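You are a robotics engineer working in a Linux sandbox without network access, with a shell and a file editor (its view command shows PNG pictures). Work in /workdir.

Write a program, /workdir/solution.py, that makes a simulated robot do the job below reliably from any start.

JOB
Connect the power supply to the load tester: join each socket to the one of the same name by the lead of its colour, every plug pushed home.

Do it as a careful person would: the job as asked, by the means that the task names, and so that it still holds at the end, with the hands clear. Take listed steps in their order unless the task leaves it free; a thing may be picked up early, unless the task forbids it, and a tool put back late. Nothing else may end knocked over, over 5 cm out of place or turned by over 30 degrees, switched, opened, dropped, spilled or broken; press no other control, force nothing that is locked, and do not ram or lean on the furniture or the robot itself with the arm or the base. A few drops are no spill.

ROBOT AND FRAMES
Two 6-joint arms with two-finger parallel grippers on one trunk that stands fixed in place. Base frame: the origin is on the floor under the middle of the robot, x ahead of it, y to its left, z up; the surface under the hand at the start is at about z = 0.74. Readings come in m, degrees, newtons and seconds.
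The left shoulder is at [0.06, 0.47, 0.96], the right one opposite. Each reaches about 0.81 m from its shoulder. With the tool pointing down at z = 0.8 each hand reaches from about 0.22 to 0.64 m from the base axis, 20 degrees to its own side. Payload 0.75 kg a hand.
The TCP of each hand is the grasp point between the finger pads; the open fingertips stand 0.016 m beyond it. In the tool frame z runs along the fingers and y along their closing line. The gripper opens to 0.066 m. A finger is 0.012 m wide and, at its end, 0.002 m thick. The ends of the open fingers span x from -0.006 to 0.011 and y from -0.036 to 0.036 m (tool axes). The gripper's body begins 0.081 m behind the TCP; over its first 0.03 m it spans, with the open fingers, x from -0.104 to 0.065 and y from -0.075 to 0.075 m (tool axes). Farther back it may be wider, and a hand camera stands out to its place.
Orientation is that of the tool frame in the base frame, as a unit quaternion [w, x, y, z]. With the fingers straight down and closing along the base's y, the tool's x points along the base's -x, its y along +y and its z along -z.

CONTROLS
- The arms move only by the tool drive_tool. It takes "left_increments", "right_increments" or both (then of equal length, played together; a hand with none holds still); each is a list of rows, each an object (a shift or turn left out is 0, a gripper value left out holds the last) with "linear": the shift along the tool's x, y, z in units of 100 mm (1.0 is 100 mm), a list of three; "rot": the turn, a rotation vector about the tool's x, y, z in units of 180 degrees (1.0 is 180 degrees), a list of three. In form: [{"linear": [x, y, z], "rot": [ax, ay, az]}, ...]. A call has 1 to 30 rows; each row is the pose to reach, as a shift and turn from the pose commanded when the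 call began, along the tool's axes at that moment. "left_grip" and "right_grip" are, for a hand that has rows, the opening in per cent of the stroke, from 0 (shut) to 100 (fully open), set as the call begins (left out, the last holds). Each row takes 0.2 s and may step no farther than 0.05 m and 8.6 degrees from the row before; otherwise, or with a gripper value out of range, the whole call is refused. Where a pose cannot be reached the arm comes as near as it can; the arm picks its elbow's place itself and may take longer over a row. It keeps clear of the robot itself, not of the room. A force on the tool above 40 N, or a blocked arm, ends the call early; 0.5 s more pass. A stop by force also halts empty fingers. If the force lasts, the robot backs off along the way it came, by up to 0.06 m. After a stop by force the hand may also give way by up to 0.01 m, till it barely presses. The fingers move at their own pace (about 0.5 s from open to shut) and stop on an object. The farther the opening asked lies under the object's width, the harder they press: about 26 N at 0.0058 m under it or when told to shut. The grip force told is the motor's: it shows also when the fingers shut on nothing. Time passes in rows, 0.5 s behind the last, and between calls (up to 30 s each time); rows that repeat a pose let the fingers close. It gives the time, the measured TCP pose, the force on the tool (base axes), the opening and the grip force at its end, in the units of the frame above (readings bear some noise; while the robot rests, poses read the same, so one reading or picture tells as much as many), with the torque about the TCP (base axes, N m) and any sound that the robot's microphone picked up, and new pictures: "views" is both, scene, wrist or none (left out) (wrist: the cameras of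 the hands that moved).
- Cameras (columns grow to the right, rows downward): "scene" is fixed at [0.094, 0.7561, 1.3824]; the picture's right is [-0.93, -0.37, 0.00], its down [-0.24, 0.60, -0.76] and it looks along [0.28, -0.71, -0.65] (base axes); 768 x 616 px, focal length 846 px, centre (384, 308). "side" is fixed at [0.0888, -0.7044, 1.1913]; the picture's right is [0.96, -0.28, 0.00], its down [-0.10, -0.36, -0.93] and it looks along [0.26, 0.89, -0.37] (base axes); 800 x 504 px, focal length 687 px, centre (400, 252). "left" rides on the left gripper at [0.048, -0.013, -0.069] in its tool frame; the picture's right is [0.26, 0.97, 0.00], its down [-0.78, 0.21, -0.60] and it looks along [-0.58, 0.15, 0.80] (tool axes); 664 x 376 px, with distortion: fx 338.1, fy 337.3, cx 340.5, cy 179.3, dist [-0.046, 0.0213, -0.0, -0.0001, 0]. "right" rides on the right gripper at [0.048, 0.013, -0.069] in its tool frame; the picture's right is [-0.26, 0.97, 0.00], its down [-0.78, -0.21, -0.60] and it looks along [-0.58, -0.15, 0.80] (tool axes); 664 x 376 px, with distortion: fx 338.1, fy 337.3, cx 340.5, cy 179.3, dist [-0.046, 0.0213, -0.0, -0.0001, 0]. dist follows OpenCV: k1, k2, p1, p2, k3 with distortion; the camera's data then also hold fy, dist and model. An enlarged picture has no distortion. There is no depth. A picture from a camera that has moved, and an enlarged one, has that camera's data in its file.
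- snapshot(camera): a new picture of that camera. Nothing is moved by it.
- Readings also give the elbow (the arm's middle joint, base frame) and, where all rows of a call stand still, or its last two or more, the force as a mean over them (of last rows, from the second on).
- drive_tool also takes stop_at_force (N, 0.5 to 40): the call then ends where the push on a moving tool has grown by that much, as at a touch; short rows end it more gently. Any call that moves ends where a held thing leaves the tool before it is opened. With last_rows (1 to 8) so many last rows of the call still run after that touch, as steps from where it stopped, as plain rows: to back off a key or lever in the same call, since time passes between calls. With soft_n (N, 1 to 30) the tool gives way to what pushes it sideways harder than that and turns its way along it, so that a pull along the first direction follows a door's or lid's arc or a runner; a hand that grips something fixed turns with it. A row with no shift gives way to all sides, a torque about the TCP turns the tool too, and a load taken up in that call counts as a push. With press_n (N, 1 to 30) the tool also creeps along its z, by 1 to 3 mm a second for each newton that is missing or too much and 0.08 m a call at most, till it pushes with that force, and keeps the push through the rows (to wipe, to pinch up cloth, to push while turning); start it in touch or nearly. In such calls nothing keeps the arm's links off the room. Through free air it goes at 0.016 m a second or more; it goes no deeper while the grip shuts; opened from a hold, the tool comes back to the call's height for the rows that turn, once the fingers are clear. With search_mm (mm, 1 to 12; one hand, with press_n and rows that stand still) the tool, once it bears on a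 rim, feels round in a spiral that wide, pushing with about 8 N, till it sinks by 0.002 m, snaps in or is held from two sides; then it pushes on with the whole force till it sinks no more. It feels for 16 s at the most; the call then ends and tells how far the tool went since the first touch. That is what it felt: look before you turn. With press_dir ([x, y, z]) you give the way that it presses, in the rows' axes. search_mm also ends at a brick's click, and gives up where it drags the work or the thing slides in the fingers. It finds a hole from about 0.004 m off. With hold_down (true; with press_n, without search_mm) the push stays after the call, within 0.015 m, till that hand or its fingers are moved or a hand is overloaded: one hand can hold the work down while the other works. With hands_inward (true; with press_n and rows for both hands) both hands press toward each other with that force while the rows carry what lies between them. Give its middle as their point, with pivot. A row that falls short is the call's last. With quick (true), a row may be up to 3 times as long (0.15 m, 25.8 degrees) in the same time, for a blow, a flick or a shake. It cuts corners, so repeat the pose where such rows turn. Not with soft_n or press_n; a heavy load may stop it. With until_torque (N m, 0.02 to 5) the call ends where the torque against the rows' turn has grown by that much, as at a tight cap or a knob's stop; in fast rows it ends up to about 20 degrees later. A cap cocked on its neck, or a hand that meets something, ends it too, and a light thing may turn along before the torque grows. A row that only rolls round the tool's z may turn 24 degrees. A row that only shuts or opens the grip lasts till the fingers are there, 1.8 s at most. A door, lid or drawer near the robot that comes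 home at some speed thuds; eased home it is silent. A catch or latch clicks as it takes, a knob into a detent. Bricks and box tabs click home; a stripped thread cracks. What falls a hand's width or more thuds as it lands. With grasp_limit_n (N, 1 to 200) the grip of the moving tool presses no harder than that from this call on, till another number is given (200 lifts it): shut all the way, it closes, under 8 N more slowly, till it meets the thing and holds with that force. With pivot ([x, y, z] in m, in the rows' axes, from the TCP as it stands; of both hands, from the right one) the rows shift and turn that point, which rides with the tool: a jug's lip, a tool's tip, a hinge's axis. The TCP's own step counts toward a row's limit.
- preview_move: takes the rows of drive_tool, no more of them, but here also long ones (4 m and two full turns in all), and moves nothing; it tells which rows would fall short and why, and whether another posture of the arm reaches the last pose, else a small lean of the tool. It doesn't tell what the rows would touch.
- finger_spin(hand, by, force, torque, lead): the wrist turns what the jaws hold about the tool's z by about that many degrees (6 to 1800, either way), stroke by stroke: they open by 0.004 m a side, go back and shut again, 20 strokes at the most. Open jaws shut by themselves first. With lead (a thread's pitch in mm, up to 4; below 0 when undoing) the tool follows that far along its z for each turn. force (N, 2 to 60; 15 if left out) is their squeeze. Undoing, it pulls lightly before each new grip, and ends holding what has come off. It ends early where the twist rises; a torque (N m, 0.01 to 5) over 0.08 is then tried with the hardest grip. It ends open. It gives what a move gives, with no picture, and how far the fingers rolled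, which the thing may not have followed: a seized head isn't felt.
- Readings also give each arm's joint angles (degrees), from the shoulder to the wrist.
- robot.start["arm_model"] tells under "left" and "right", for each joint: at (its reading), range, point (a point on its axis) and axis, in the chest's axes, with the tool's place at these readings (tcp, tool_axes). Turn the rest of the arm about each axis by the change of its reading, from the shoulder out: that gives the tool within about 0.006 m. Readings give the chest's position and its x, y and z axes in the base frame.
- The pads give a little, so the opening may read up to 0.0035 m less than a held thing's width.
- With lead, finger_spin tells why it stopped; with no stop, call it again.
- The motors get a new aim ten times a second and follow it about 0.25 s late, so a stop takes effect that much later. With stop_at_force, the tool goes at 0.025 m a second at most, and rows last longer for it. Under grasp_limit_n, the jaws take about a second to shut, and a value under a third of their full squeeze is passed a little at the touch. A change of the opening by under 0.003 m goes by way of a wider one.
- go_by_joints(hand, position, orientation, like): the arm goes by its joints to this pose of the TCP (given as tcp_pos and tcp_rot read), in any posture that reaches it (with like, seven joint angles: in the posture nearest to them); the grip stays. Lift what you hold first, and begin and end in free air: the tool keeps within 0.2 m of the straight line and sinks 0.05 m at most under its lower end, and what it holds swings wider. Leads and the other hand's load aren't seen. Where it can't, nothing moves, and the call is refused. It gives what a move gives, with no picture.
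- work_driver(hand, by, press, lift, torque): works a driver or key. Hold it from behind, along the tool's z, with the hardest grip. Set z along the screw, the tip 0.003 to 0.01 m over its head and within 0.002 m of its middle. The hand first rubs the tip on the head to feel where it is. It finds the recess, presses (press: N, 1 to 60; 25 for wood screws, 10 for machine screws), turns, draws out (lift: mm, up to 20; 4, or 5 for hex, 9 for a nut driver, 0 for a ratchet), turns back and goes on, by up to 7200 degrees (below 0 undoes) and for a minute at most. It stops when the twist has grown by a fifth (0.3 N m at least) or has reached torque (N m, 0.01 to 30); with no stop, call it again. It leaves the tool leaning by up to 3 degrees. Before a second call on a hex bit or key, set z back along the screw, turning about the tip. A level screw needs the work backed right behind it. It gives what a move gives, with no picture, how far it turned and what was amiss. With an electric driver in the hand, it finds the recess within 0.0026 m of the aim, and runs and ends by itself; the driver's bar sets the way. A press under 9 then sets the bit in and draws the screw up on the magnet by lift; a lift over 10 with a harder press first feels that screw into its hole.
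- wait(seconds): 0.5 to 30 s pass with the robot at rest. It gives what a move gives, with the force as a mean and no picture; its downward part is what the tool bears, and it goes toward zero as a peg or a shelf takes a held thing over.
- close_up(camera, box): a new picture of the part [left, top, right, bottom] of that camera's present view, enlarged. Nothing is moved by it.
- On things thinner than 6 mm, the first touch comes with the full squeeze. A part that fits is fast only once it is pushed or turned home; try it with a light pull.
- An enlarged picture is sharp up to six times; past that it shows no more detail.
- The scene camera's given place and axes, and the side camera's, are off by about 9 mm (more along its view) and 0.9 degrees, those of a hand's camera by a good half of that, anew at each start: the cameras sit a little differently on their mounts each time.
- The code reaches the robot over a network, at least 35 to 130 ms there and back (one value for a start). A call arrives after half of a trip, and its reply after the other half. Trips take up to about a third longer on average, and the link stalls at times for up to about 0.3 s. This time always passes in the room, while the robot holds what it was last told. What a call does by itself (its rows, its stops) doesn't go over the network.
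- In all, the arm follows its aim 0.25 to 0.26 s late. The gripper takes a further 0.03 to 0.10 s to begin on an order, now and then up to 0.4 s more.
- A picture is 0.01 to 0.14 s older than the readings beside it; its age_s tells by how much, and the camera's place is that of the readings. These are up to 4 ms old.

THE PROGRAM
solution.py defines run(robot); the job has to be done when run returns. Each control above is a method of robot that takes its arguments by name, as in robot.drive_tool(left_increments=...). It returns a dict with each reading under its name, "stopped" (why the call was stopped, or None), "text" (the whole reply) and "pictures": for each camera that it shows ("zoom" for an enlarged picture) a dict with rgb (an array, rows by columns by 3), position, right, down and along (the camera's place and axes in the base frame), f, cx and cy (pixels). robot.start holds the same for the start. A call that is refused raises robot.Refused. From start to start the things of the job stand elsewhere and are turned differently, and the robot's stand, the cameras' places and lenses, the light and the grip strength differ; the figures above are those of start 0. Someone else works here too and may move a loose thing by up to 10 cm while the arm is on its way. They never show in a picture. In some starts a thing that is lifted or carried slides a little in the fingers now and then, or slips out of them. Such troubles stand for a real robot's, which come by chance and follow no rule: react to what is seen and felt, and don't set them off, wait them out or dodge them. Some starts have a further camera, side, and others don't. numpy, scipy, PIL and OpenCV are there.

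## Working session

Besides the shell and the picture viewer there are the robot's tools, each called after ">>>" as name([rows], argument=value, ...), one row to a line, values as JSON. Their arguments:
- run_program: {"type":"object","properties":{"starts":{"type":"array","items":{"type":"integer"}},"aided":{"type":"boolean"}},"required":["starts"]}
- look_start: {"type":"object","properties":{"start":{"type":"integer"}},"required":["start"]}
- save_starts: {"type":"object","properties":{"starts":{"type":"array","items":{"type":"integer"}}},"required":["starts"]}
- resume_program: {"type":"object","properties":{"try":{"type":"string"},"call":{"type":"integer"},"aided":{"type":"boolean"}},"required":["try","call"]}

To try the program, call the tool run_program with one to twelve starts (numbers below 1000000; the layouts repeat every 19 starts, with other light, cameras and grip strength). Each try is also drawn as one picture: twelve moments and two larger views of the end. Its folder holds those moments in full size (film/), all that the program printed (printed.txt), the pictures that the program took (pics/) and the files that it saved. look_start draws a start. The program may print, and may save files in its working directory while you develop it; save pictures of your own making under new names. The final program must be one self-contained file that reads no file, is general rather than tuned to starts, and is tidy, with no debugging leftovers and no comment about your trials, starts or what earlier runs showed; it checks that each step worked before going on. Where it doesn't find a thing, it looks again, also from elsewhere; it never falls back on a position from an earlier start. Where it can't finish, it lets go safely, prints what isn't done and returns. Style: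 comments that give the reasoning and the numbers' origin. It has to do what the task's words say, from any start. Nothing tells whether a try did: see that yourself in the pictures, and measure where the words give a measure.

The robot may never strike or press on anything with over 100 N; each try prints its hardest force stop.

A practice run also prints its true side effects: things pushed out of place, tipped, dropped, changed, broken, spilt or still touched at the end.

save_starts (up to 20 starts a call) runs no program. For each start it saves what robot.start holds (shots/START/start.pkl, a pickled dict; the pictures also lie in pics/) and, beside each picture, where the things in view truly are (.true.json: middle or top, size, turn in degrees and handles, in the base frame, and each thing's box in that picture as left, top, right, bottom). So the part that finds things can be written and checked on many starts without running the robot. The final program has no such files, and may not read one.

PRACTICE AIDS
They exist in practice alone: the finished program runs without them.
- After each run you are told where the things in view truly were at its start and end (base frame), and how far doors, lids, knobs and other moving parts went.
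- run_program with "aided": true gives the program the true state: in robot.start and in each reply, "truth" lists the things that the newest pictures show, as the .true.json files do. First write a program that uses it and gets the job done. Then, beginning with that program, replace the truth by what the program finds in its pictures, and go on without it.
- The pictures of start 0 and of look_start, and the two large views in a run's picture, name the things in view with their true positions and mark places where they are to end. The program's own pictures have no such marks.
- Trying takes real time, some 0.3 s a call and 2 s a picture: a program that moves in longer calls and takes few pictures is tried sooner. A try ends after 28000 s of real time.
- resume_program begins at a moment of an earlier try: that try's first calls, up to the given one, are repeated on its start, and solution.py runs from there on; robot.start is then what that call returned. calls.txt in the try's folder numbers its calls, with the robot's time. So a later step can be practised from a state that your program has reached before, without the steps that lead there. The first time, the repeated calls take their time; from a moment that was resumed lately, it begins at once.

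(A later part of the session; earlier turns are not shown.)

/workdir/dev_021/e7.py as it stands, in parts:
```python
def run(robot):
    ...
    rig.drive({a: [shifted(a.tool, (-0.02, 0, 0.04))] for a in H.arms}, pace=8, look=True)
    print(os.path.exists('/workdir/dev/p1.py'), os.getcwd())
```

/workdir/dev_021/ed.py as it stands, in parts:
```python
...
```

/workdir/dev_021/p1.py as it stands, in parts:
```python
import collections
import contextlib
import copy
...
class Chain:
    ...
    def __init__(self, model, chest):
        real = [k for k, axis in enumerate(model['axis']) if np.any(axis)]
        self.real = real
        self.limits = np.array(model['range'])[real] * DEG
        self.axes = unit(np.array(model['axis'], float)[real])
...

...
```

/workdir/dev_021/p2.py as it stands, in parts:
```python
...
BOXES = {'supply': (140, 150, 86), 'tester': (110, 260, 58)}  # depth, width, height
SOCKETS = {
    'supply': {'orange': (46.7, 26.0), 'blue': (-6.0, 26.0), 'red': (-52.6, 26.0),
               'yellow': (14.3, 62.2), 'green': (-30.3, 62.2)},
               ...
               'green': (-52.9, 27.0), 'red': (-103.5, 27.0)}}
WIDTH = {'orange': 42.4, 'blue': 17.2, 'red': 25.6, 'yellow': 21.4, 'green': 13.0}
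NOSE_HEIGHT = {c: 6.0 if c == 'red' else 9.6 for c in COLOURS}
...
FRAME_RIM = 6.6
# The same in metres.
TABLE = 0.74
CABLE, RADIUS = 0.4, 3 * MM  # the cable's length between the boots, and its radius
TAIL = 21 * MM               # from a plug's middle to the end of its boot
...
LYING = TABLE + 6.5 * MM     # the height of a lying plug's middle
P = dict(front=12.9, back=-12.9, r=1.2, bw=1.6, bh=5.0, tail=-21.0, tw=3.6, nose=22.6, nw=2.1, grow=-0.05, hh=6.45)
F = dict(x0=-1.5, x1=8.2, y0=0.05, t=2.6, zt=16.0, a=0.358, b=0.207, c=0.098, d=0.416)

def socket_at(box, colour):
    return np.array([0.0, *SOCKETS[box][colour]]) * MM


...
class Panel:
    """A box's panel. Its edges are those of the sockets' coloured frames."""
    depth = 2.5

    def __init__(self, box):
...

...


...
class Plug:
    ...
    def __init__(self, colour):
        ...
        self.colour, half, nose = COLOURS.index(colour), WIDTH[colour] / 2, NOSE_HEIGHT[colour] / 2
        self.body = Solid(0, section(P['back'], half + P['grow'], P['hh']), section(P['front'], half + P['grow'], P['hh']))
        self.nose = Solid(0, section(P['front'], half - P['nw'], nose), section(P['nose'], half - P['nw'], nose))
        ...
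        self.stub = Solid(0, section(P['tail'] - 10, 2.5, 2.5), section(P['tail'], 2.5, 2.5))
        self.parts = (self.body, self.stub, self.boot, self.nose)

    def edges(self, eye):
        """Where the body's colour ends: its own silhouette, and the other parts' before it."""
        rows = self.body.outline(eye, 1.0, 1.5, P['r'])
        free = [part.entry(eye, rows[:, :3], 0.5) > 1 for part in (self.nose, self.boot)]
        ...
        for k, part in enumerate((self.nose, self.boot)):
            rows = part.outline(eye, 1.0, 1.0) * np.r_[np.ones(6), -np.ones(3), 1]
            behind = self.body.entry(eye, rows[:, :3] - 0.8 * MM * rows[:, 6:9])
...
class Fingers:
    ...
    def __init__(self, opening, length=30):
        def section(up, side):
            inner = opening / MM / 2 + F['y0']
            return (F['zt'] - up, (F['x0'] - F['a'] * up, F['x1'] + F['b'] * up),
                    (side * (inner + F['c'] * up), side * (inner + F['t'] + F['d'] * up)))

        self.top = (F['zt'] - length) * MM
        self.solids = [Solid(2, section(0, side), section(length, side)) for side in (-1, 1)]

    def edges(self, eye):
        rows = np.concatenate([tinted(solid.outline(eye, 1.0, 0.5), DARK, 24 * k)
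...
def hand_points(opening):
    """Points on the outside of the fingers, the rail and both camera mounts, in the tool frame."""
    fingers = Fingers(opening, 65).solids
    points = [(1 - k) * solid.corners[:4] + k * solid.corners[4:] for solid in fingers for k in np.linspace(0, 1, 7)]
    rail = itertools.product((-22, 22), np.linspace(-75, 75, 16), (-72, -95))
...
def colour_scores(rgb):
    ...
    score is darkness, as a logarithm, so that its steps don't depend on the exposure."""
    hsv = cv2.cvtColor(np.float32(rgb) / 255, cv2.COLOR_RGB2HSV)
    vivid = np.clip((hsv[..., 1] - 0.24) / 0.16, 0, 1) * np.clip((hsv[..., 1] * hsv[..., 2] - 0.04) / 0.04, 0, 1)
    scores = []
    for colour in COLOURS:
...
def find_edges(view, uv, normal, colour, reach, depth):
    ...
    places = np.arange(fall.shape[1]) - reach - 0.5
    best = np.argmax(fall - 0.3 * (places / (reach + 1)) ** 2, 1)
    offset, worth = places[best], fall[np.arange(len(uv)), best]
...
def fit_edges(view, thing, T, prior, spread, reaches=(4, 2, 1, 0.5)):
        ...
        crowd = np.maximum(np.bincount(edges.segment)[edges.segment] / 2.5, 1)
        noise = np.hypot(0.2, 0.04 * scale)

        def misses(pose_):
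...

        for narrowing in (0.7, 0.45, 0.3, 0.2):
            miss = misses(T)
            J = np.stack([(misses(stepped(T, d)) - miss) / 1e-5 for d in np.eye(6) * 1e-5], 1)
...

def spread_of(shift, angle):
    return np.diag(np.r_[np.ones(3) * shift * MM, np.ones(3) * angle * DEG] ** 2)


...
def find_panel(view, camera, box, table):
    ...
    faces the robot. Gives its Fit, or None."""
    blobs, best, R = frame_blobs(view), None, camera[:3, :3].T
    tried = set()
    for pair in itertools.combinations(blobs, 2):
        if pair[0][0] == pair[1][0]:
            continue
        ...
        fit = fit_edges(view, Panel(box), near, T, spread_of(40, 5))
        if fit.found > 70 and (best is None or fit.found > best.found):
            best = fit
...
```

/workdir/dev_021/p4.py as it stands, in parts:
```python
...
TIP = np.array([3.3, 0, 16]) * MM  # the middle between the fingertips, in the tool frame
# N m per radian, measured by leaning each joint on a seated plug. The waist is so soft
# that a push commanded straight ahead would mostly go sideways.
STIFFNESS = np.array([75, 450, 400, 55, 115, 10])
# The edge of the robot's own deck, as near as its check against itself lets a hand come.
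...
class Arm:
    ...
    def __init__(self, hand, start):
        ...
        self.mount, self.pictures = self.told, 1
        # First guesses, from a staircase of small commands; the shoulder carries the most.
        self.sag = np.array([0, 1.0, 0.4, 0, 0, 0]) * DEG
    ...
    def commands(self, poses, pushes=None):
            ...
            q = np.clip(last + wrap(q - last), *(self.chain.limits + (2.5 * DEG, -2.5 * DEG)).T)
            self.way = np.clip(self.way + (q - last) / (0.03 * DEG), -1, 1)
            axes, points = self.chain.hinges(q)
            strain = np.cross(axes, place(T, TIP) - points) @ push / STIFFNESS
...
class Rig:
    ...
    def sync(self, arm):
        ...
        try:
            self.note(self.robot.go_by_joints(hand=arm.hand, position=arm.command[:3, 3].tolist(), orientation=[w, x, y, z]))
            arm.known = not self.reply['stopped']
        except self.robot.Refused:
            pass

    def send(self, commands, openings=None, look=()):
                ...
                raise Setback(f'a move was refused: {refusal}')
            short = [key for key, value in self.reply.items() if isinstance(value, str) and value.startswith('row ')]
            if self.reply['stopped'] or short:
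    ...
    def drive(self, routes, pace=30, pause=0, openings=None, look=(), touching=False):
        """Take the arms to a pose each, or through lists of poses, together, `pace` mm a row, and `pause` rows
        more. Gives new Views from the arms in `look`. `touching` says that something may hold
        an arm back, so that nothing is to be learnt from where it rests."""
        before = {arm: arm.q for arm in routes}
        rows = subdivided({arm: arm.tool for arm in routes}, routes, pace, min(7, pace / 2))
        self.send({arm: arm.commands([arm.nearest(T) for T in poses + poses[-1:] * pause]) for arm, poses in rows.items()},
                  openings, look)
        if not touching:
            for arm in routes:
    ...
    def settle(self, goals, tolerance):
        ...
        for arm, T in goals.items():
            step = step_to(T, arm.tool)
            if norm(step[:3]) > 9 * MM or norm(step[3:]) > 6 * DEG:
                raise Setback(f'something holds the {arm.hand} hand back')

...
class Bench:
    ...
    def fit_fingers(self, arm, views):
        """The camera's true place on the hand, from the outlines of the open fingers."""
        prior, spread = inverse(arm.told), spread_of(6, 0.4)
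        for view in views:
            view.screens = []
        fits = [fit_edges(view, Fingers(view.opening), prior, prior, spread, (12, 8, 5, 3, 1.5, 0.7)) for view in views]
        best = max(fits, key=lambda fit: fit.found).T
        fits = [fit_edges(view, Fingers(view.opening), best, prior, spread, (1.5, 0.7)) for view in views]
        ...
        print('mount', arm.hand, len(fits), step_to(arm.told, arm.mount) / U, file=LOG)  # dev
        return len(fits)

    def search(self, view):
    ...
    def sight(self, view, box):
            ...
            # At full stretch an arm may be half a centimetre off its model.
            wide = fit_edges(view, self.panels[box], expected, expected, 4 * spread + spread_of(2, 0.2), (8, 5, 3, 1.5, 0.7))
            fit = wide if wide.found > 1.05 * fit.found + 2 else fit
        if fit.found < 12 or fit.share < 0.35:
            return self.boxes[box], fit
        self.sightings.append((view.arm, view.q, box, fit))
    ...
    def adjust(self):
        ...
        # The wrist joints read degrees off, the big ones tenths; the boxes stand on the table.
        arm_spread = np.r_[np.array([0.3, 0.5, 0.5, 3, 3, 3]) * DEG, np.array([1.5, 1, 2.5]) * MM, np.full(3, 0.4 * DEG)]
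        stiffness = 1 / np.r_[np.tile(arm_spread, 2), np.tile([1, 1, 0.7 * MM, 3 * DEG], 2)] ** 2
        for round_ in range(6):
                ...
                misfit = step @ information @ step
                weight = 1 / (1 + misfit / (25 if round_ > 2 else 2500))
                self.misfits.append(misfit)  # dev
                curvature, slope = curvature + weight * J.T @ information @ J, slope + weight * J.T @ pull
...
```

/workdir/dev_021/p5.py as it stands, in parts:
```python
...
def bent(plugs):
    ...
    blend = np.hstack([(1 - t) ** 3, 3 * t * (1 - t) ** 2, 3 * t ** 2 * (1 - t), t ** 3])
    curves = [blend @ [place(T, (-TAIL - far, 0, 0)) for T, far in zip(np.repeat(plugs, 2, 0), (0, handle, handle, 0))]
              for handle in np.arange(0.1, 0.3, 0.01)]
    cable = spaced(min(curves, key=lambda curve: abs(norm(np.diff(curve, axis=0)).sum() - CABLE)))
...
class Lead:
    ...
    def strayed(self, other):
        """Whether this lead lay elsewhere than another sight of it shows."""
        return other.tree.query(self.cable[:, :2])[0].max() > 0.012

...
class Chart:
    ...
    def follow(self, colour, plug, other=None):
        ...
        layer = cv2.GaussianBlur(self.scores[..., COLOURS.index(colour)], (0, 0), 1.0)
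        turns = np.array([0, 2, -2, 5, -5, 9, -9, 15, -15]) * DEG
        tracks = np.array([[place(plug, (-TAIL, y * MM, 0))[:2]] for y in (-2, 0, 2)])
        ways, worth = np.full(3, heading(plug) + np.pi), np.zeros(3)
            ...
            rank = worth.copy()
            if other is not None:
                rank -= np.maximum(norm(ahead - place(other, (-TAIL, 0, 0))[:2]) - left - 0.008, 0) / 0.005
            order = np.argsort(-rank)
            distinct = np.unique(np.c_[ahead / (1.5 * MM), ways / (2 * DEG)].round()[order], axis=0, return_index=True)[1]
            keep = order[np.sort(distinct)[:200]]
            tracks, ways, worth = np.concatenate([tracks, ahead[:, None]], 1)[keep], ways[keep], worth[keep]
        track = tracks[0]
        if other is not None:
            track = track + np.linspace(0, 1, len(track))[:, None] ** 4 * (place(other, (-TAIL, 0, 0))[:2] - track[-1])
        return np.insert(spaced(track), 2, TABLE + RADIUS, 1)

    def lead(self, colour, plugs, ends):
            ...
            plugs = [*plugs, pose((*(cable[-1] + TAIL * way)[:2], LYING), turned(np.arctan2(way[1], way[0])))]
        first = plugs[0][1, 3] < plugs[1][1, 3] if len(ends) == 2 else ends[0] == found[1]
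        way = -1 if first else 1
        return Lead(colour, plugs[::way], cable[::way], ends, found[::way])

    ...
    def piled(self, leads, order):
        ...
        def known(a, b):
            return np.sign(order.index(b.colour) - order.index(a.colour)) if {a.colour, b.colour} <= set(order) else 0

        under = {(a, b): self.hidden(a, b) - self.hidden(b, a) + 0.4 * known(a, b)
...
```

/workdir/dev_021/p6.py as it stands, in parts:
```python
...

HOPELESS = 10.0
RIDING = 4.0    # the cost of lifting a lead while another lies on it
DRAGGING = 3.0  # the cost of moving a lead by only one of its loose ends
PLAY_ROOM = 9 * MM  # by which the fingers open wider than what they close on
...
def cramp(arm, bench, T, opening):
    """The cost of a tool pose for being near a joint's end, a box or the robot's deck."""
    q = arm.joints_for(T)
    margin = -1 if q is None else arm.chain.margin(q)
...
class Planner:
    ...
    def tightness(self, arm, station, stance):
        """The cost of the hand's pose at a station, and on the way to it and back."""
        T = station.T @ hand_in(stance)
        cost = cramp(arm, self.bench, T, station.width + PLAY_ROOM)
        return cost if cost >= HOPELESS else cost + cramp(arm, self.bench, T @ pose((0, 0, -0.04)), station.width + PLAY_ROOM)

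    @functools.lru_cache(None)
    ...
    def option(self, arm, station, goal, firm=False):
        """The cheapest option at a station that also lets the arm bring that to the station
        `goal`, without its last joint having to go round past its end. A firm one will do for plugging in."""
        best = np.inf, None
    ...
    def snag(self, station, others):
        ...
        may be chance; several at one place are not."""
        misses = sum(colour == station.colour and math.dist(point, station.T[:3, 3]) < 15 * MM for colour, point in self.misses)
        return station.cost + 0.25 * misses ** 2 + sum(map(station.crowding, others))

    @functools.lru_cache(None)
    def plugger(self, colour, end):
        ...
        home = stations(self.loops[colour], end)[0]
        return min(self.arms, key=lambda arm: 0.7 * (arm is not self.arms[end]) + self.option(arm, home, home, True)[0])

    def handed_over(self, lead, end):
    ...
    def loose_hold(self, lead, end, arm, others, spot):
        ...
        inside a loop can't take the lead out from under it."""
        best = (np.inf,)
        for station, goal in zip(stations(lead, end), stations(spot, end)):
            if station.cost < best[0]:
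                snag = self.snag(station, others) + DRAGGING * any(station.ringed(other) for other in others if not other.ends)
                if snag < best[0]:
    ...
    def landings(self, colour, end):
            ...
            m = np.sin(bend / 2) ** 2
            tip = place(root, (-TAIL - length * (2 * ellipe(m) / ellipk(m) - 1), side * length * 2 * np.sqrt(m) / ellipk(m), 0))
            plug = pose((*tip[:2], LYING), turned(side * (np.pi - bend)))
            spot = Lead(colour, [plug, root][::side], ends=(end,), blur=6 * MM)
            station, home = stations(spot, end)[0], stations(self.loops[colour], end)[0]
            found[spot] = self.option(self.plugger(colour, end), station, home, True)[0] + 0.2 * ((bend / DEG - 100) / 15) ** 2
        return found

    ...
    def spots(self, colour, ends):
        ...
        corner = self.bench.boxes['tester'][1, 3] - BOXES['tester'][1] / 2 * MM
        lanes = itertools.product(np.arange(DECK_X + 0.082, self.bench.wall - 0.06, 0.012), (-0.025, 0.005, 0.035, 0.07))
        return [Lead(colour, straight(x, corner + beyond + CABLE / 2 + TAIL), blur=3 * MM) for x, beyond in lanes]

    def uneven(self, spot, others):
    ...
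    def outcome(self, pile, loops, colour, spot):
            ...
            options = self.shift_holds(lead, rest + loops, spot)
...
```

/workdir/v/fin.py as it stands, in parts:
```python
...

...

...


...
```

```bash
cd /workdir && cat > /tmp/clean1.py <<'EOF'
import sys; sys.path.insert(0, 'dev')
from ed import sub, span

# ---- p1
f = 'dev/p1.py'
sub(f, 'import collections\n', '''"""Connect the power supply to the load tester by five leads with latching plugs.

The sockets leave about 1.5 mm of play and the arms' readings are off by far more, so all is
done by the hands' cameras:

1. Both panels are found by their coloured frames and seen from several sides. That gives
   the boxes' poses and the errors of the arms.
2. The table is looked over for the plugs, the run of each cable and which lies on which.
3. A planner picks the next lead to plug in, or to lay aside if it is in the way.
4. Each hand takes one plug, steers it to its socket with both in one picture, and pushes
   till the latch snaps. Then it goes on from 2, as it does after any slip or miss.
5. Every plug is inspected in its socket, and pushed again if it stands out.

Lengths are in metres and angles in radians, unless a comment or a factor MM or DEG says otherwise.
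"""
import collections
''')
sub(f, '''        real = [k for k, axis in enumerate(model['axis']) if np.any(axis)]
        self.real = real
''', '''        # The model lists seven joints; the one that this arm lacks has no axis.
        self.real = real = [k for k, axis in enumerate(model['axis']) if np.any(axis)]
''')

# ---- p2
f = 'dev/p2.py'
span(f, "P = dict(front", "\n\ndef socket_at", "")
sub(f, "SOCKETS = {\n", "SOCKETS = {  # y and z in that frame\n")
sub(f, "WIDTH = {'orange'", "# The plugs, and the coloured frames round the sockets: a frame is wider than its plug by FRAME_RIM.\nWIDTH = {'orange'")
sub(f, "# The same in metres.\nTABLE = 0.74\n", "# From here on in metres.\nTABLE = 0.74                 # as the task gives it\n")
sub(f, '''    """A box's panel. Its edges are those of the sockets' coloured frames."""
    depth = 2.5
''', '''    """A box's panel. Its edges are those of the sockets' coloured frames."""
    depth = 2.5  # how far, in mm, the colour surely reaches in from an edge
''')
span(f, "        self.body = Solid(0, section(P['back']", "        self.parts = ", '''        # In mm: the body is 25.8 long and 12.9 high, the nose 2.1 narrower on each side; the
        # boot sets out 1.6 narrower and ends a little thicker than the cable, of which the stub is the first 10.
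        self.body = Solid(0, section(-12.9, half - 0.05, 6.45), section(12.9, half - 0.05, 6.45))
        self.nose = Solid(0, section(12.9, half - 2.1, nose), section(NOSE / MM, half - 2.1, nose))
        self.boot = Solid(0, section(-TAIL / MM, 3.6, 3.6), section(-12.9, half - 1.6, 5.0))
        self.stub = Solid(0, section(-TAIL / MM - 10, 2.5, 2.5), section(-TAIL / MM, 2.5, 2.5))
''')
sub(f, "rows = self.body.outline(eye, 1.0, 1.5, P['r'])", "rows = self.body.outline(eye, pitch=1.0, trim=1.5, bevel=1.2)")
sub(f, "rows = part.outline(eye, 1.0, 1.0) *", "rows = part.outline(eye, pitch=1.0, trim=1.0) *")
span(f, "        def section(up, side):", "        self.solids = ", '''        def section(up, side):
            # In mm, from the fingers' outlines in the hands' pictures: a tip lies 16 beyond the TCP
            # and is 9.7 wide and 2.6 thick, and each of its four faces slopes from there.
            inner = opening / MM / 2 + 0.05
            return (16.0 - up, (-1.5 - 0.358 * up, 8.2 + 0.207 * up),
                    (side * (inner + 0.098 * up), side * (inner + 2.6 + 0.416 * up)))

        self.top = (16.0 - length) * MM
''')
sub(f, '''    """Points on the outside of the fingers, the rail and both camera mounts, in the tool frame."""
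''', '''    """Points on the outside of the fingers, the rail and both camera mounts, in the tool frame.
    The body's extent is the one that the task gives."""
''')
sub(f, '''    hsv = cv2.cvtColor(np.float32(rgb) / 255, cv2.COLOR_RGB2HSV)
''', '''    hsv = cv2.cvtColor(np.float32(rgb) / 255, cv2.COLOR_RGB2HSV)
    # A colour cast saturates grey by up to a quarter, and in near black the hue is only grain.
''')
sub(f, '''    best = np.argmax(fall - 0.3 *''', '''    # Of two like steps, the one nearer to where it was expected is taken.
    best = np.argmax(fall - 0.3 *''')
sub(f, '''        noise = np.hypot(0.2, 0.04 * scale)
''', '''        noise = np.hypot(0.2, 0.04 * scale)  # pixels of grain, and mm by which the shapes are off
''')
sub(f, '''        for narrowing in (0.7, 0.45, 0.3, 0.2):
''', '''        # Points on a wrong edge lose their weight as the band narrows.
        for narrowing in (0.7, 0.45, 0.3, 0.2):
''')
sub(f, '''def spread_of(shift, angle):
''', '''def spread_of(shift, angle):
    """The covariance of a step that scatters by so many mm and degrees."""
''')
sub(f, '''    blobs, best, R = frame_blobs(view), None, camera[:3, :3].T
    tried = set()
''', '''    blobs, best, R = frame_blobs(view), None, camera[:3, :3].T
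    tried = set()
    # Two frames fix the box's place; a third has to bear it out, within about half a frame's height.
''')
sub(f, '''        if fit.found > 70 and (best''', '''        # Three frames have about 150 edge points.
        if fit.found > 70 and (best''')
sub(f, '''        grid = np.stack(np.meshgrid(*[np.arange(-33, 34, 1.75) * MM] * 2), -1).reshape(-1, 2)
''', '''        # Wide enough for a plug with its stub of cable, however it is turned.
        grid = np.stack(np.meshgrid(*[np.arange(-33, 34, 1.75) * MM] * 2), -1).reshape(-1, 2)
''')
sub(f, '''        label = np.where(entries.min(0) < np.inf, entries.argmin(0), 4)
''', '''        label = np.where(entries.min(0) < np.inf, entries.argmin(0), 4)
        body, stub, boot, nose = (label == k for k in range(4))
''')
span(f, "        def mean(values, part, unseen):", "\n\ndef find_plugs", '''        def mean(values, part, unseen):
            return (values[part].sum() + unseen) / (part.sum() + 1)

        stray = self.tint[~(body | stub)].sum() / (body.sum() + 20)
        usual = mean(self.light, body, 100)
        contrast = (mean(self.light, nose, 0.7 * usual) - mean(self.light, boot, 0.7 * usual)) / usual
        # The weights add up to 1 for a perfect plug. Only the contrast tells its front from its back.
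        return (0.5 * (mean(self.tint, body, 0) - stray) + 0.2 * mean(self.tint, stub, 0.5)
                + 0.6 * np.clip(contrast, -0.5, 0.5))
''')

# ---- p4
f = 'dev/p4.py'
sub(f, '''# N m per radian, measured by leaning each joint on a seated plug. The waist is so soft
# that a push commanded straight ahead would mostly go sideways.
''', '''# Each joint's torque over the angle by which it trails its command, in N m per radian. The
# waist is so soft that a push commanded straight ahead would mostly go sideways.
''')
sub(f, "# First guesses, from a staircase of small commands; the shoulder carries the most.",
       "# First guesses: the task's centimetre of droop, most of it in the shoulder, which carries the most.")
sub(f, '''            self.way = np.clip(self.way + (q - last) / (0.03 * DEG), -1, 1)
''', '''            # A joint that hardly moves stays on the side of the slack where it is.
            self.way = np.clip(self.way + (q - last) / (0.03 * DEG), -1, 1)
''')
sub(f, '''        try:
            self.note(self.robot.go_by_joints(hand=arm.hand, position=arm.command[:3, 3].tolist(), orientation=[w, x, y, z]))
''', '''        position = arm.command[:3, 3].tolist()
        with contextlib.suppress(self.robot.Refused):
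            self.note(self.robot.go_by_joints(hand=arm.hand, position=position, orientation=[w, x, y, z]))
''')
sub(f, '''            arm.known = not self.reply['stopped']
        except self.robot.Refused:
            pass
''', '''            arm.known = not self.reply['stopped']
''')
sub(f, '''            short = [key for key''', '''            # Rows that fall short leave the command elsewhere too, as a stop does.
            short = [key for key''')
sub(f, '''        """Take the arms to a pose each, or through lists of poses, together, `pace` mm a row, and `pause` rows
        more. Gives new Views from the arms in `look`. `touching` says that something may hold
        an arm back, so that nothing is to be learnt from where it rests."""''', '''        """Take the arms together to a pose each, or through lists of poses, by `pace` mm a row, and
        stay for `pause` rows. Gives new Views from the arms in `look`. `touching` says that something
        may hold an arm back, so that nothing is to be learnt from where it rests."""''')
sub(f, '''        self.send({arm: arm.commands([arm.nearest(T) for T in poses + poses[-1:] * pause]) for arm, poses in rows.items()},
                  openings, look)
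''', '''        rows = {arm: [arm.nearest(T) for T in poses + poses[-1:] * pause] for arm, poses in rows.items()}
        self.send({arm: arm.commands(poses) for arm, poses in rows.items()}, openings, look)
''')
sub(f, '''            step = step_to(T, arm.tool)
            if norm(step[:3]) > 9''', '''            step = step_to(T, arm.tool)
            # Friction alone leaves half of this at the most.
            if norm(step[:3]) > 9''')
sub(f, '''        prior, spread = inverse(arm.told), spread_of(6, 0.4)
''', '''        prior, spread = inverse(arm.told), spread_of(6, 0.4)  # the task's figures for a hand's camera
''')
sub(f, '''        fits = [fit_edges(view, Fingers(view.opening), prior, prior, spread, (12, 8, 5, 3, 1.5, 0.7)) for view in views]
''', '''        # The picture that shows the fingers best leads the way for the others.
        fits = [fit_edges(view, Fingers(view.opening), prior, prior, spread, (12, 8, 5, 3, 1.5, 0.7)) for view in views]
''')
sub(f, "        return len(fits)\n", "")
sub(f, '''            wide = fit_edges(view, self.panels[box], expected, expected, 4 * spread + spread_of(2, 0.2), (8, 5, 3, 1.5, 0.7))
''', '''            spread = 4 * spread + spread_of(2, 0.2)
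            wide = fit_edges(view, self.panels[box], expected, expected, spread, (8, 5, 3, 1.5, 0.7))
''')
sub(f, '''        if fit.found < 12 or fit.share < 0.35:
''', '''        if fit.found < 12 or fit.share < 0.35:  # less than one side of a frame, or chance matches
''')
sub(f, '''        arm_spread = np.r_[np.array([0.3, 0.5, 0.5, 3, 3, 3]) * DEG, np.array([1.5, 1, 2.5]) * MM, np.full(3, 0.4 * DEG)]
''', '''        arm_spread = np.array([0.3, 0.5, 0.5, 3, 3, 3, 1.5, 1, 2.5, 0.4, 0.4, 0.4])
        arm_spread *= np.repeat([DEG, DEG, MM, DEG], 3)
''')
sub(f, '''                weight = 1 / (1 + misfit / (25 if round_ > 2 else 2500))
''', '''                # Once the errors are roughly known, a sighting that is 5 sigma off counts half.
                weight = 1 / (1 + misfit / (25 if round_ > 2 else 2500))
''')

# ---- p5
f = 'dev/p5.py'
sub(f, '''    curves = [blend @ [place(T, (-TAIL - far, 0, 0)) for T, far in zip(np.repeat(plugs, 2, 0), (0, handle, handle, 0))]
''', '''    roots = np.repeat(plugs, 2, 0)
    curves = [blend @ [place(T, (-TAIL - far, 0, 0)) for T, far in zip(roots, (0, handle, handle, 0))]
''')
sub(f, '''        """Whether this lead lay elsewhere than another sight of it shows."""
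''', '''        """Whether this lead lay elsewhere, by two cable widths, than another sight of it shows."""
''')
sub(f, '''        turns = np.array([0, 2, -2, 5, -5, 9, -9, 15, -15]) * DEG
''', '''        turns = np.array([0, 2, -2, 5, -5, 9, -9, 15, -15]) * DEG  # the cable bends no tighter than a 4 cm radius
''')
sub(f, '''            if other is not None:
                rank -= ''', '''            if other is not None:
                # A track from which the other plug can't be reached any more drops out.
                rank -= ''')
sub(f, '''            distinct = np.unique(np.c_[ahead / (1.5 * MM), ways / (2 * DEG)].round()[order], axis=0, return_index=True)[1]
            keep = order[np.sort(distinct)[:200]]
''', '''            states = np.c_[ahead / (1.5 * MM), ways / (2 * DEG)].round()[order]
            keep = order[np.sort(np.unique(states, axis=0, return_index=True)[1])[:200]]
''')
sub(f, '''            track = track + np.linspace(0, 1, len(track))[:, None] ** 4 * (place(other, (-TAIL, 0, 0))[:2] - track[-1])
''', '''            short = place(other, (-TAIL, 0, 0))[:2] - track[-1]
            track = track + np.linspace(0, 1, len(track))[:, None] ** 4 * short
''')
sub(f, '''        first = plugs[0][1, 3] < plugs[1][1, 3] if len(ends) == 2 else ends[0] == found[1]
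        way = -1 if first else 1
''', '''        loose = 0 if found[1] else 1
        swapped = plugs[0][1, 3] < plugs[1][1, 3] if len(ends) == 2 else ends[0] != loose
        way = -1 if swapped else 1
''')
sub(f, '''            return np.sign(order.index(b.colour) - order.index(a.colour)) if {a.colour, b.colour} <= set(order) else 0
''', '''            both = {a.colour, b.colour} <= set(order)
            return np.sign(order.index(b.colour) - order.index(a.colour)) if both else 0
''')

# ---- p6
f = 'dev/p6.py'
sub(f, "HOPELESS = 10.0\n", "HOPELESS = 10.0  # the cost of what can't be done\n")
sub(f, "RIDING = 4.0    #", "RIDING = 4.0     #")
sub(f, "DRAGGING = 3.0  #", "DRAGGING = 3.0   #")
sub(f, '''    """The cost of a tool pose for being near a joint's end, a box or the robot's deck."""
''', '''    """The cost of a tool pose for being near a joint's end, a box, the table or the robot's deck.
    It sets in at 9 degrees and 8 mm, about twice what an arm strays on the move."""
''')
sub(f, '''        T = station.T @ hand_in(stance)
        cost = cramp(arm, self.bench, T, station.width + PLAY_ROOM)
        return cost if cost >= HOPELESS else cost + cramp(arm, self.bench, T @ pose((0, 0, -0.04)), station.width + PLAY_ROOM)
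''', '''        T, opening = station.T @ hand_in(stance), station.width + PLAY_ROOM
        cost = cramp(arm, self.bench, T, opening)
        return cost if cost >= HOPELESS else cost + cramp(arm, self.bench, T @ pose((0, 0, -0.04)), opening)
''')
sub(f, '''        """The cheapest option at a station that also lets the arm bring that to the station
        `goal`, without its last joint having to go round past its end. A firm one will do for plugging in."""''',
 '''        """The cheapest option at a station that also lets the arm bring that to the station `goal`,
        without its last joint having to go round past its end. A firm one will do for plugging in."""''')
sub(f, '''        misses = sum(colour == station.colour and math.dist(point, station.T[:3, 3]) < 15 * MM for colour, point in self.misses)
''', '''        misses = sum(colour == station.colour and math.dist(point, station.T[:3, 3]) < 15 * MM
                     for colour, point in self.misses)
''')
sub(f, '''        return min(self.arms, key=lambda arm: 0.7 * (arm is not self.arms[end]) + self.option(arm, home, home, True)[0])
''', '''        own = self.arms[end]
        return min(self.arms, key=lambda arm: 0.7 * (arm is not own) + self.option(arm, home, home, True)[0])
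''')
sub(f, '''        best = (np.inf,)
        for station, goal''', '''        best, loops = (np.inf,), [other for other in others if not other.ends]
        for station, goal''')
sub(f, "DRAGGING * any(station.ringed(other) for other in others if not other.ends)", "DRAGGING * any(map(station.ringed, loops))")
sub(f, '''            tip = place(root, (-TAIL - length * (2 * ellipe(m) / ellipk(m) - 1), side * length * 2 * np.sqrt(m) / ellipk(m), 0))
''', '''            out, across = 2 * ellipe(m) / ellipk(m) - 1, 2 * np.sqrt(m) / ellipk(m)
            tip = place(root, (-TAIL - length * out, side * length * across, 0))
''')
sub(f, '''            found[spot] = self.option(self.plugger(colour, end), station, home, True)[0] + 0.2 * ((bend / DEG - 100) / 15) ** 2
''', '''            cost = self.option(self.plugger(colour, end), station, home, True)[0]
            found[spot] = cost + 0.2 * ((bend / DEG - 100) / 15) ** 2
''')
sub(f, '''        lanes = itertools.product(np.arange(DECK_X + 0.082, self.bench.wall - 0.06, 0.012), (-0.025, 0.005, 0.035, 0.07))
        return [Lead(colour, straight(x, corner + beyond + CABLE / 2 + TAIL), blur=3 * MM) for x, beyond in lanes]
''', '''        return [Lead(colour, straight(x, corner + within + CABLE / 2 + TAIL), blur=3 * MM)
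                for x in np.arange(DECK_X + 0.082, self.bench.wall - 0.06, 0.012)
                for within in (-0.025, 0.005, 0.035, 0.07)]
''')
sub(f, '''            cost += 1 + 0.5 * self.shifts[colour] + DRAGGING * (len(lead.ends) - len(options)) + self.uneven(spot, rest + loops)
''', '''            # A lead gets dearer each time it is moved, so that none goes to and fro for ever.
            cost += (1 + 0.5 * self.shifts[colour] + DRAGGING * (len(lead.ends) - len(options))
                     + self.uneven(spot, rest + loops))
''')
sub(f, '''        if len(lead.ends) == 2 and (not plugged.issuperset(AFTER[colour]) or any(len(other.ends) == 1 for other in rest)):
''', '''        begun = any(len(other.ends) == 1 for other in rest)
        if len(lead.ends) == 2 and (begun or not plugged.issuperset(AFTER[colour])):
''')
sub(f, '''        plain = [(lead.colour, None) for lead in sorted(pile, key=lambda lead: (len(lead.ends), COLOURS.index(lead.colour)))
                 if there.issuperset(AFTER[lead.colour])]
''', '''        in_turn = sorted(pile, key=lambda lead: (len(lead.ends), COLOURS.index(lead.colour)))
        plain = [(lead.colour, None) for lead in in_turn if there.issuperset(AFTER[lead.colour])]
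''')
sub(f, '''            for heat in np.geomspace(1.5, 0.08, 4000):
''', '''            for heat in np.geomspace(1.5, 0.08, 4000):  # from more than a shift's cost to next to nothing
''')
EOF
python3 /tmp/clean1.py && bash dev/final.sh v/fin.py && awk 'length > 120 {print FILENAME": "FNR": "$0}' v/fin.py; ls -d runs/* tries/* 2>/dev/null | tail; cat dev/f.sh
```

```text
runs/020_start16
runs/020_start17
runs/020_start18
runs/020_start22
runs/021_start20
runs/021_start24
runs/021_start26
runs/021_start28
runs/021_start29
runs/021_start31
f () 
{ 
    awk -v a=$2 -v b=$3 '/^#/{k=substr($1,2)+0} k>=a&&k<=b' runs/$1/log.txt | grep -vE "^(  plug|LEAD|#[0-9]+ t=[0-9.None]+ (drive|snaps|go_by)( \[[^]]*\])?( taken: )?$)" | sed 's/array//g; s/  */ /g' | cut -c1-200
}Traceback (most recent call last):
  File "/tmp/clean1.py", line 87, in <module>
    sub(f, '''        grid = np.stack(np.meshgrid(*[np.arange(-33, 34, 1.75) * MM] * 2), -1).reshape(-1, 2)
    ~~~^^^^^^^^^^^^^^^^^^^^^^^^^^^^^^^^^^^^^^^^^^^^^^^^^^^^^^^^^^^^^^^^^^^^^^^^^^^^^^^^^^^^^^^^^^^^^^^^^^^^
    ''', '''        # Wide enough for a plug with its stub of cable, however it is turned.
    ^^^^^^^^^^^^^^^^^^^^^^^^^^^^^^^^^^^^^^^^^^^^^^^^^^^^^^^^^^^^^^^^^^^^^^^^^^^^^^^^^^^^^^
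            grid = np.stack(np.meshgrid(*[np.arange(-33, 34, 1.75) * MM] * 2), -1).reshape(-1, 2)
            ^^^^^^^^^^^^^^^^^^^^^^^^^^^^^^^^^^^^^^^^^^^^^^^^^^^^^^^^^^^^^^^^^^^^^^^^^^^^^^^^^^^^^
    ''')
    ^^^^
  File "/workdir/dev/ed.py", line 2, in sub
    s = open(f).read(); assert s.count(a) >= 1, (f, a); assert n != 1 or s.count(a) == 1, (f, a, s.count(a))
                               ^^^^^^^^^^^^^^^
AssertionError: ('dev/p2.py', '        grid = np.stack(np.meshgrid(*[np.arange(-33, 34, 1.75) * MM] * 2), -1).reshape(-1, 2)\n')
```

```bash
cd /workdir && grep -n "np.arange(-33" dev/p2.py | cat -A | cut -c1-200; diff <(cat dev_021/p2.py) dev/p2.py | head -120
```

```text
12c12
< SOCKETS = {
---
> SOCKETS = {  # y and z in that frame
16a17
> # The plugs, and the coloured frames round the sockets: a frame is wider than its plug by FRAME_RIM.
21,22c22,23
< # The same in metres.
< TABLE = 0.74
---
> # From here on in metres.
> TABLE = 0.74                 # as the task gives it
28,29d28
< P = dict(front=12.9, back=-12.9, r=1.2, bw=1.6, bh=5.0, tail=-21.0, tw=3.6, nose=22.6, nw=2.1, grow=-0.05, hh=6.45)
< F = dict(x0=-1.5, x1=8.2, y0=0.05, t=2.6, zt=16.0, a=0.358, b=0.207, c=0.098, d=0.416)
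96c95
<     depth = 2.5
---
>     depth = 2.5  # how far, in mm, the colour surely reaches in from an edge
124,127c123,128
<         self.body = Solid(0, section(P['back'], half + P['grow'], P['hh']), section(P['front'], half + P['grow'], P['hh']))
<         self.nose = Solid(0, section(P['front'], half - P['nw'], nose), section(P['nose'], half - P['nw'], nose))
<         self.boot = Solid(0, section(P['tail'], P['tw'], P['tw']), section(P['back'], half - P['bw'], P['bh']))
<         self.stub = Solid(0, section(P['tail'] - 10, 2.5, 2.5), section(P['tail'], 2.5, 2.5))
---
>         # In mm: the body is 25.8 long and 12.9 high, the nose 2.1 narrower on each side; the
>         # boot sets out 1.6 narrower and ends a little thicker than the cable, of which the stub is the first 10.
>         self.body = Solid(0, section(-12.9, half - 0.05, 6.45), section(12.9, half - 0.05, 6.45))
>         self.nose = Solid(0, section(12.9, half - 2.1, nose), section(NOSE / MM, half - 2.1, nose))
>         self.boot = Solid(0, section(-TAIL / MM, 3.6, 3.6), section(-12.9, half - 1.6, 5.0))
>         self.stub = Solid(0, section(-TAIL / MM - 10, 2.5, 2.5), section(-TAIL / MM, 2.5, 2.5))
132c133
<         rows = self.body.outline(eye, 1.0, 1.5, P['r'])
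---
>         rows = self.body.outline(eye, pitch=1.0, trim=1.5, bevel=1.2)
136c137
<             rows = part.outline(eye, 1.0, 1.0) * np.r_[np.ones(6), -np.ones(3), 1]
---
>             rows = part.outline(eye, pitch=1.0, trim=1.0) * np.r_[np.ones(6), -np.ones(3), 1]
148,150c149,153
<             inner = opening / MM / 2 + F['y0']
<             return (F['zt'] - up, (F['x0'] - F['a'] * up, F['x1'] + F['b'] * up),
<                     (side * (inner + F['c'] * up), side * (inner + F['t'] + F['d'] * up)))
---
>             # In mm, from the fingers' outlines in the hands' pictures: a tip lies 16 beyond the TCP
>             # and is 9.7 wide and 2.6 thick, and each of its four faces slopes from there.
>             inner = opening / MM / 2 + 0.05
>             return (16.0 - up, (-1.5 - 0.358 * up, 8.2 + 0.207 * up),
>                     (side * (inner + 0.098 * up), side * (inner + 2.6 + 0.416 * up)))
152c155
<         self.top = (F['zt'] - length) * MM
---
>         self.top = (16.0 - length) * MM
163c166,167
<     """Points on the outside of the fingers, the rail and both camera mounts, in the tool frame."""
---
>     """Points on the outside of the fingers, the rail and both camera mounts, in the tool frame.
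>     The body's extent is the one that the task gives."""
177a182
>     # A colour cast saturates grey by up to a quarter, and in near black the hue is only grain.
243a249
>     # Of two like steps, the one nearer to where it was expected is taken.
289c295
<         noise = np.hypot(0.2, 0.04 * scale)
---
>         noise = np.hypot(0.2, 0.04 * scale)  # pixels of grain, and mm by which the shapes are off
293a300
>         # Points on a wrong edge lose their weight as the band narrows.
309a317
>     """The covariance of a step that scatters by so many mm and degrees."""
334a343
>     # Two frames fix the box's place; a third has to bear it out, within about half a frame's height.
360a370
>         # Three frames have about 150 edge points.
```

```bash
cd /workdir && sed -n '/^def plug_patches/,$p' dev/p2.py
```

```text
(no output)
```

```bash
cd /workdir && wc -l dev/p2.py dev/p3.py; cat dev/p3.py | head -20
```

```text
  373 dev/p2.py
   72 dev/p3.py
  445 total


def plug_patches(view, camera, colour, level):
    """Patches of a lead's colour that are thicker than its cable, each as the point where
    the ray through its middle meets that level. The cable's radius is 3 mm and the thinnest
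    plug's half width 6.5 mm; the threshold lies between them."""
    mask = np.uint8(colour_scores(view.rgb)[..., COLOURS.index(colour)] > 0.45)
    mask = cv2.morphologyEx(mask, cv2.MORPH_CLOSE, np.ones((3, 3), np.uint8))
    radius = cv2.distanceTransform(mask, cv2.DIST_L2, 5) - 0.5
    rows, columns = np.nonzero(radius > 2)
    rays = view.rays(np.c_[columns, rows])
    far = (level - camera[2, 3]) / np.minimum(rays @ camera[2, :3], -1e-3)
    thick = (radius[rows, columns] * far * rays[:, 2] ** 1.5 / view.f[0] > 4.4 * MM) & (far < 1.0)
    core = np.zeros_like(mask)
    core[rows[thick], columns[thick]] = 1
    labels = cv2.connectedComponents(core)[1][rows, columns]
    return [place(camera, (rays * far[:, None])[labels == k].mean(0)) for k in np.unique(labels[thick])]


class Patch:
```

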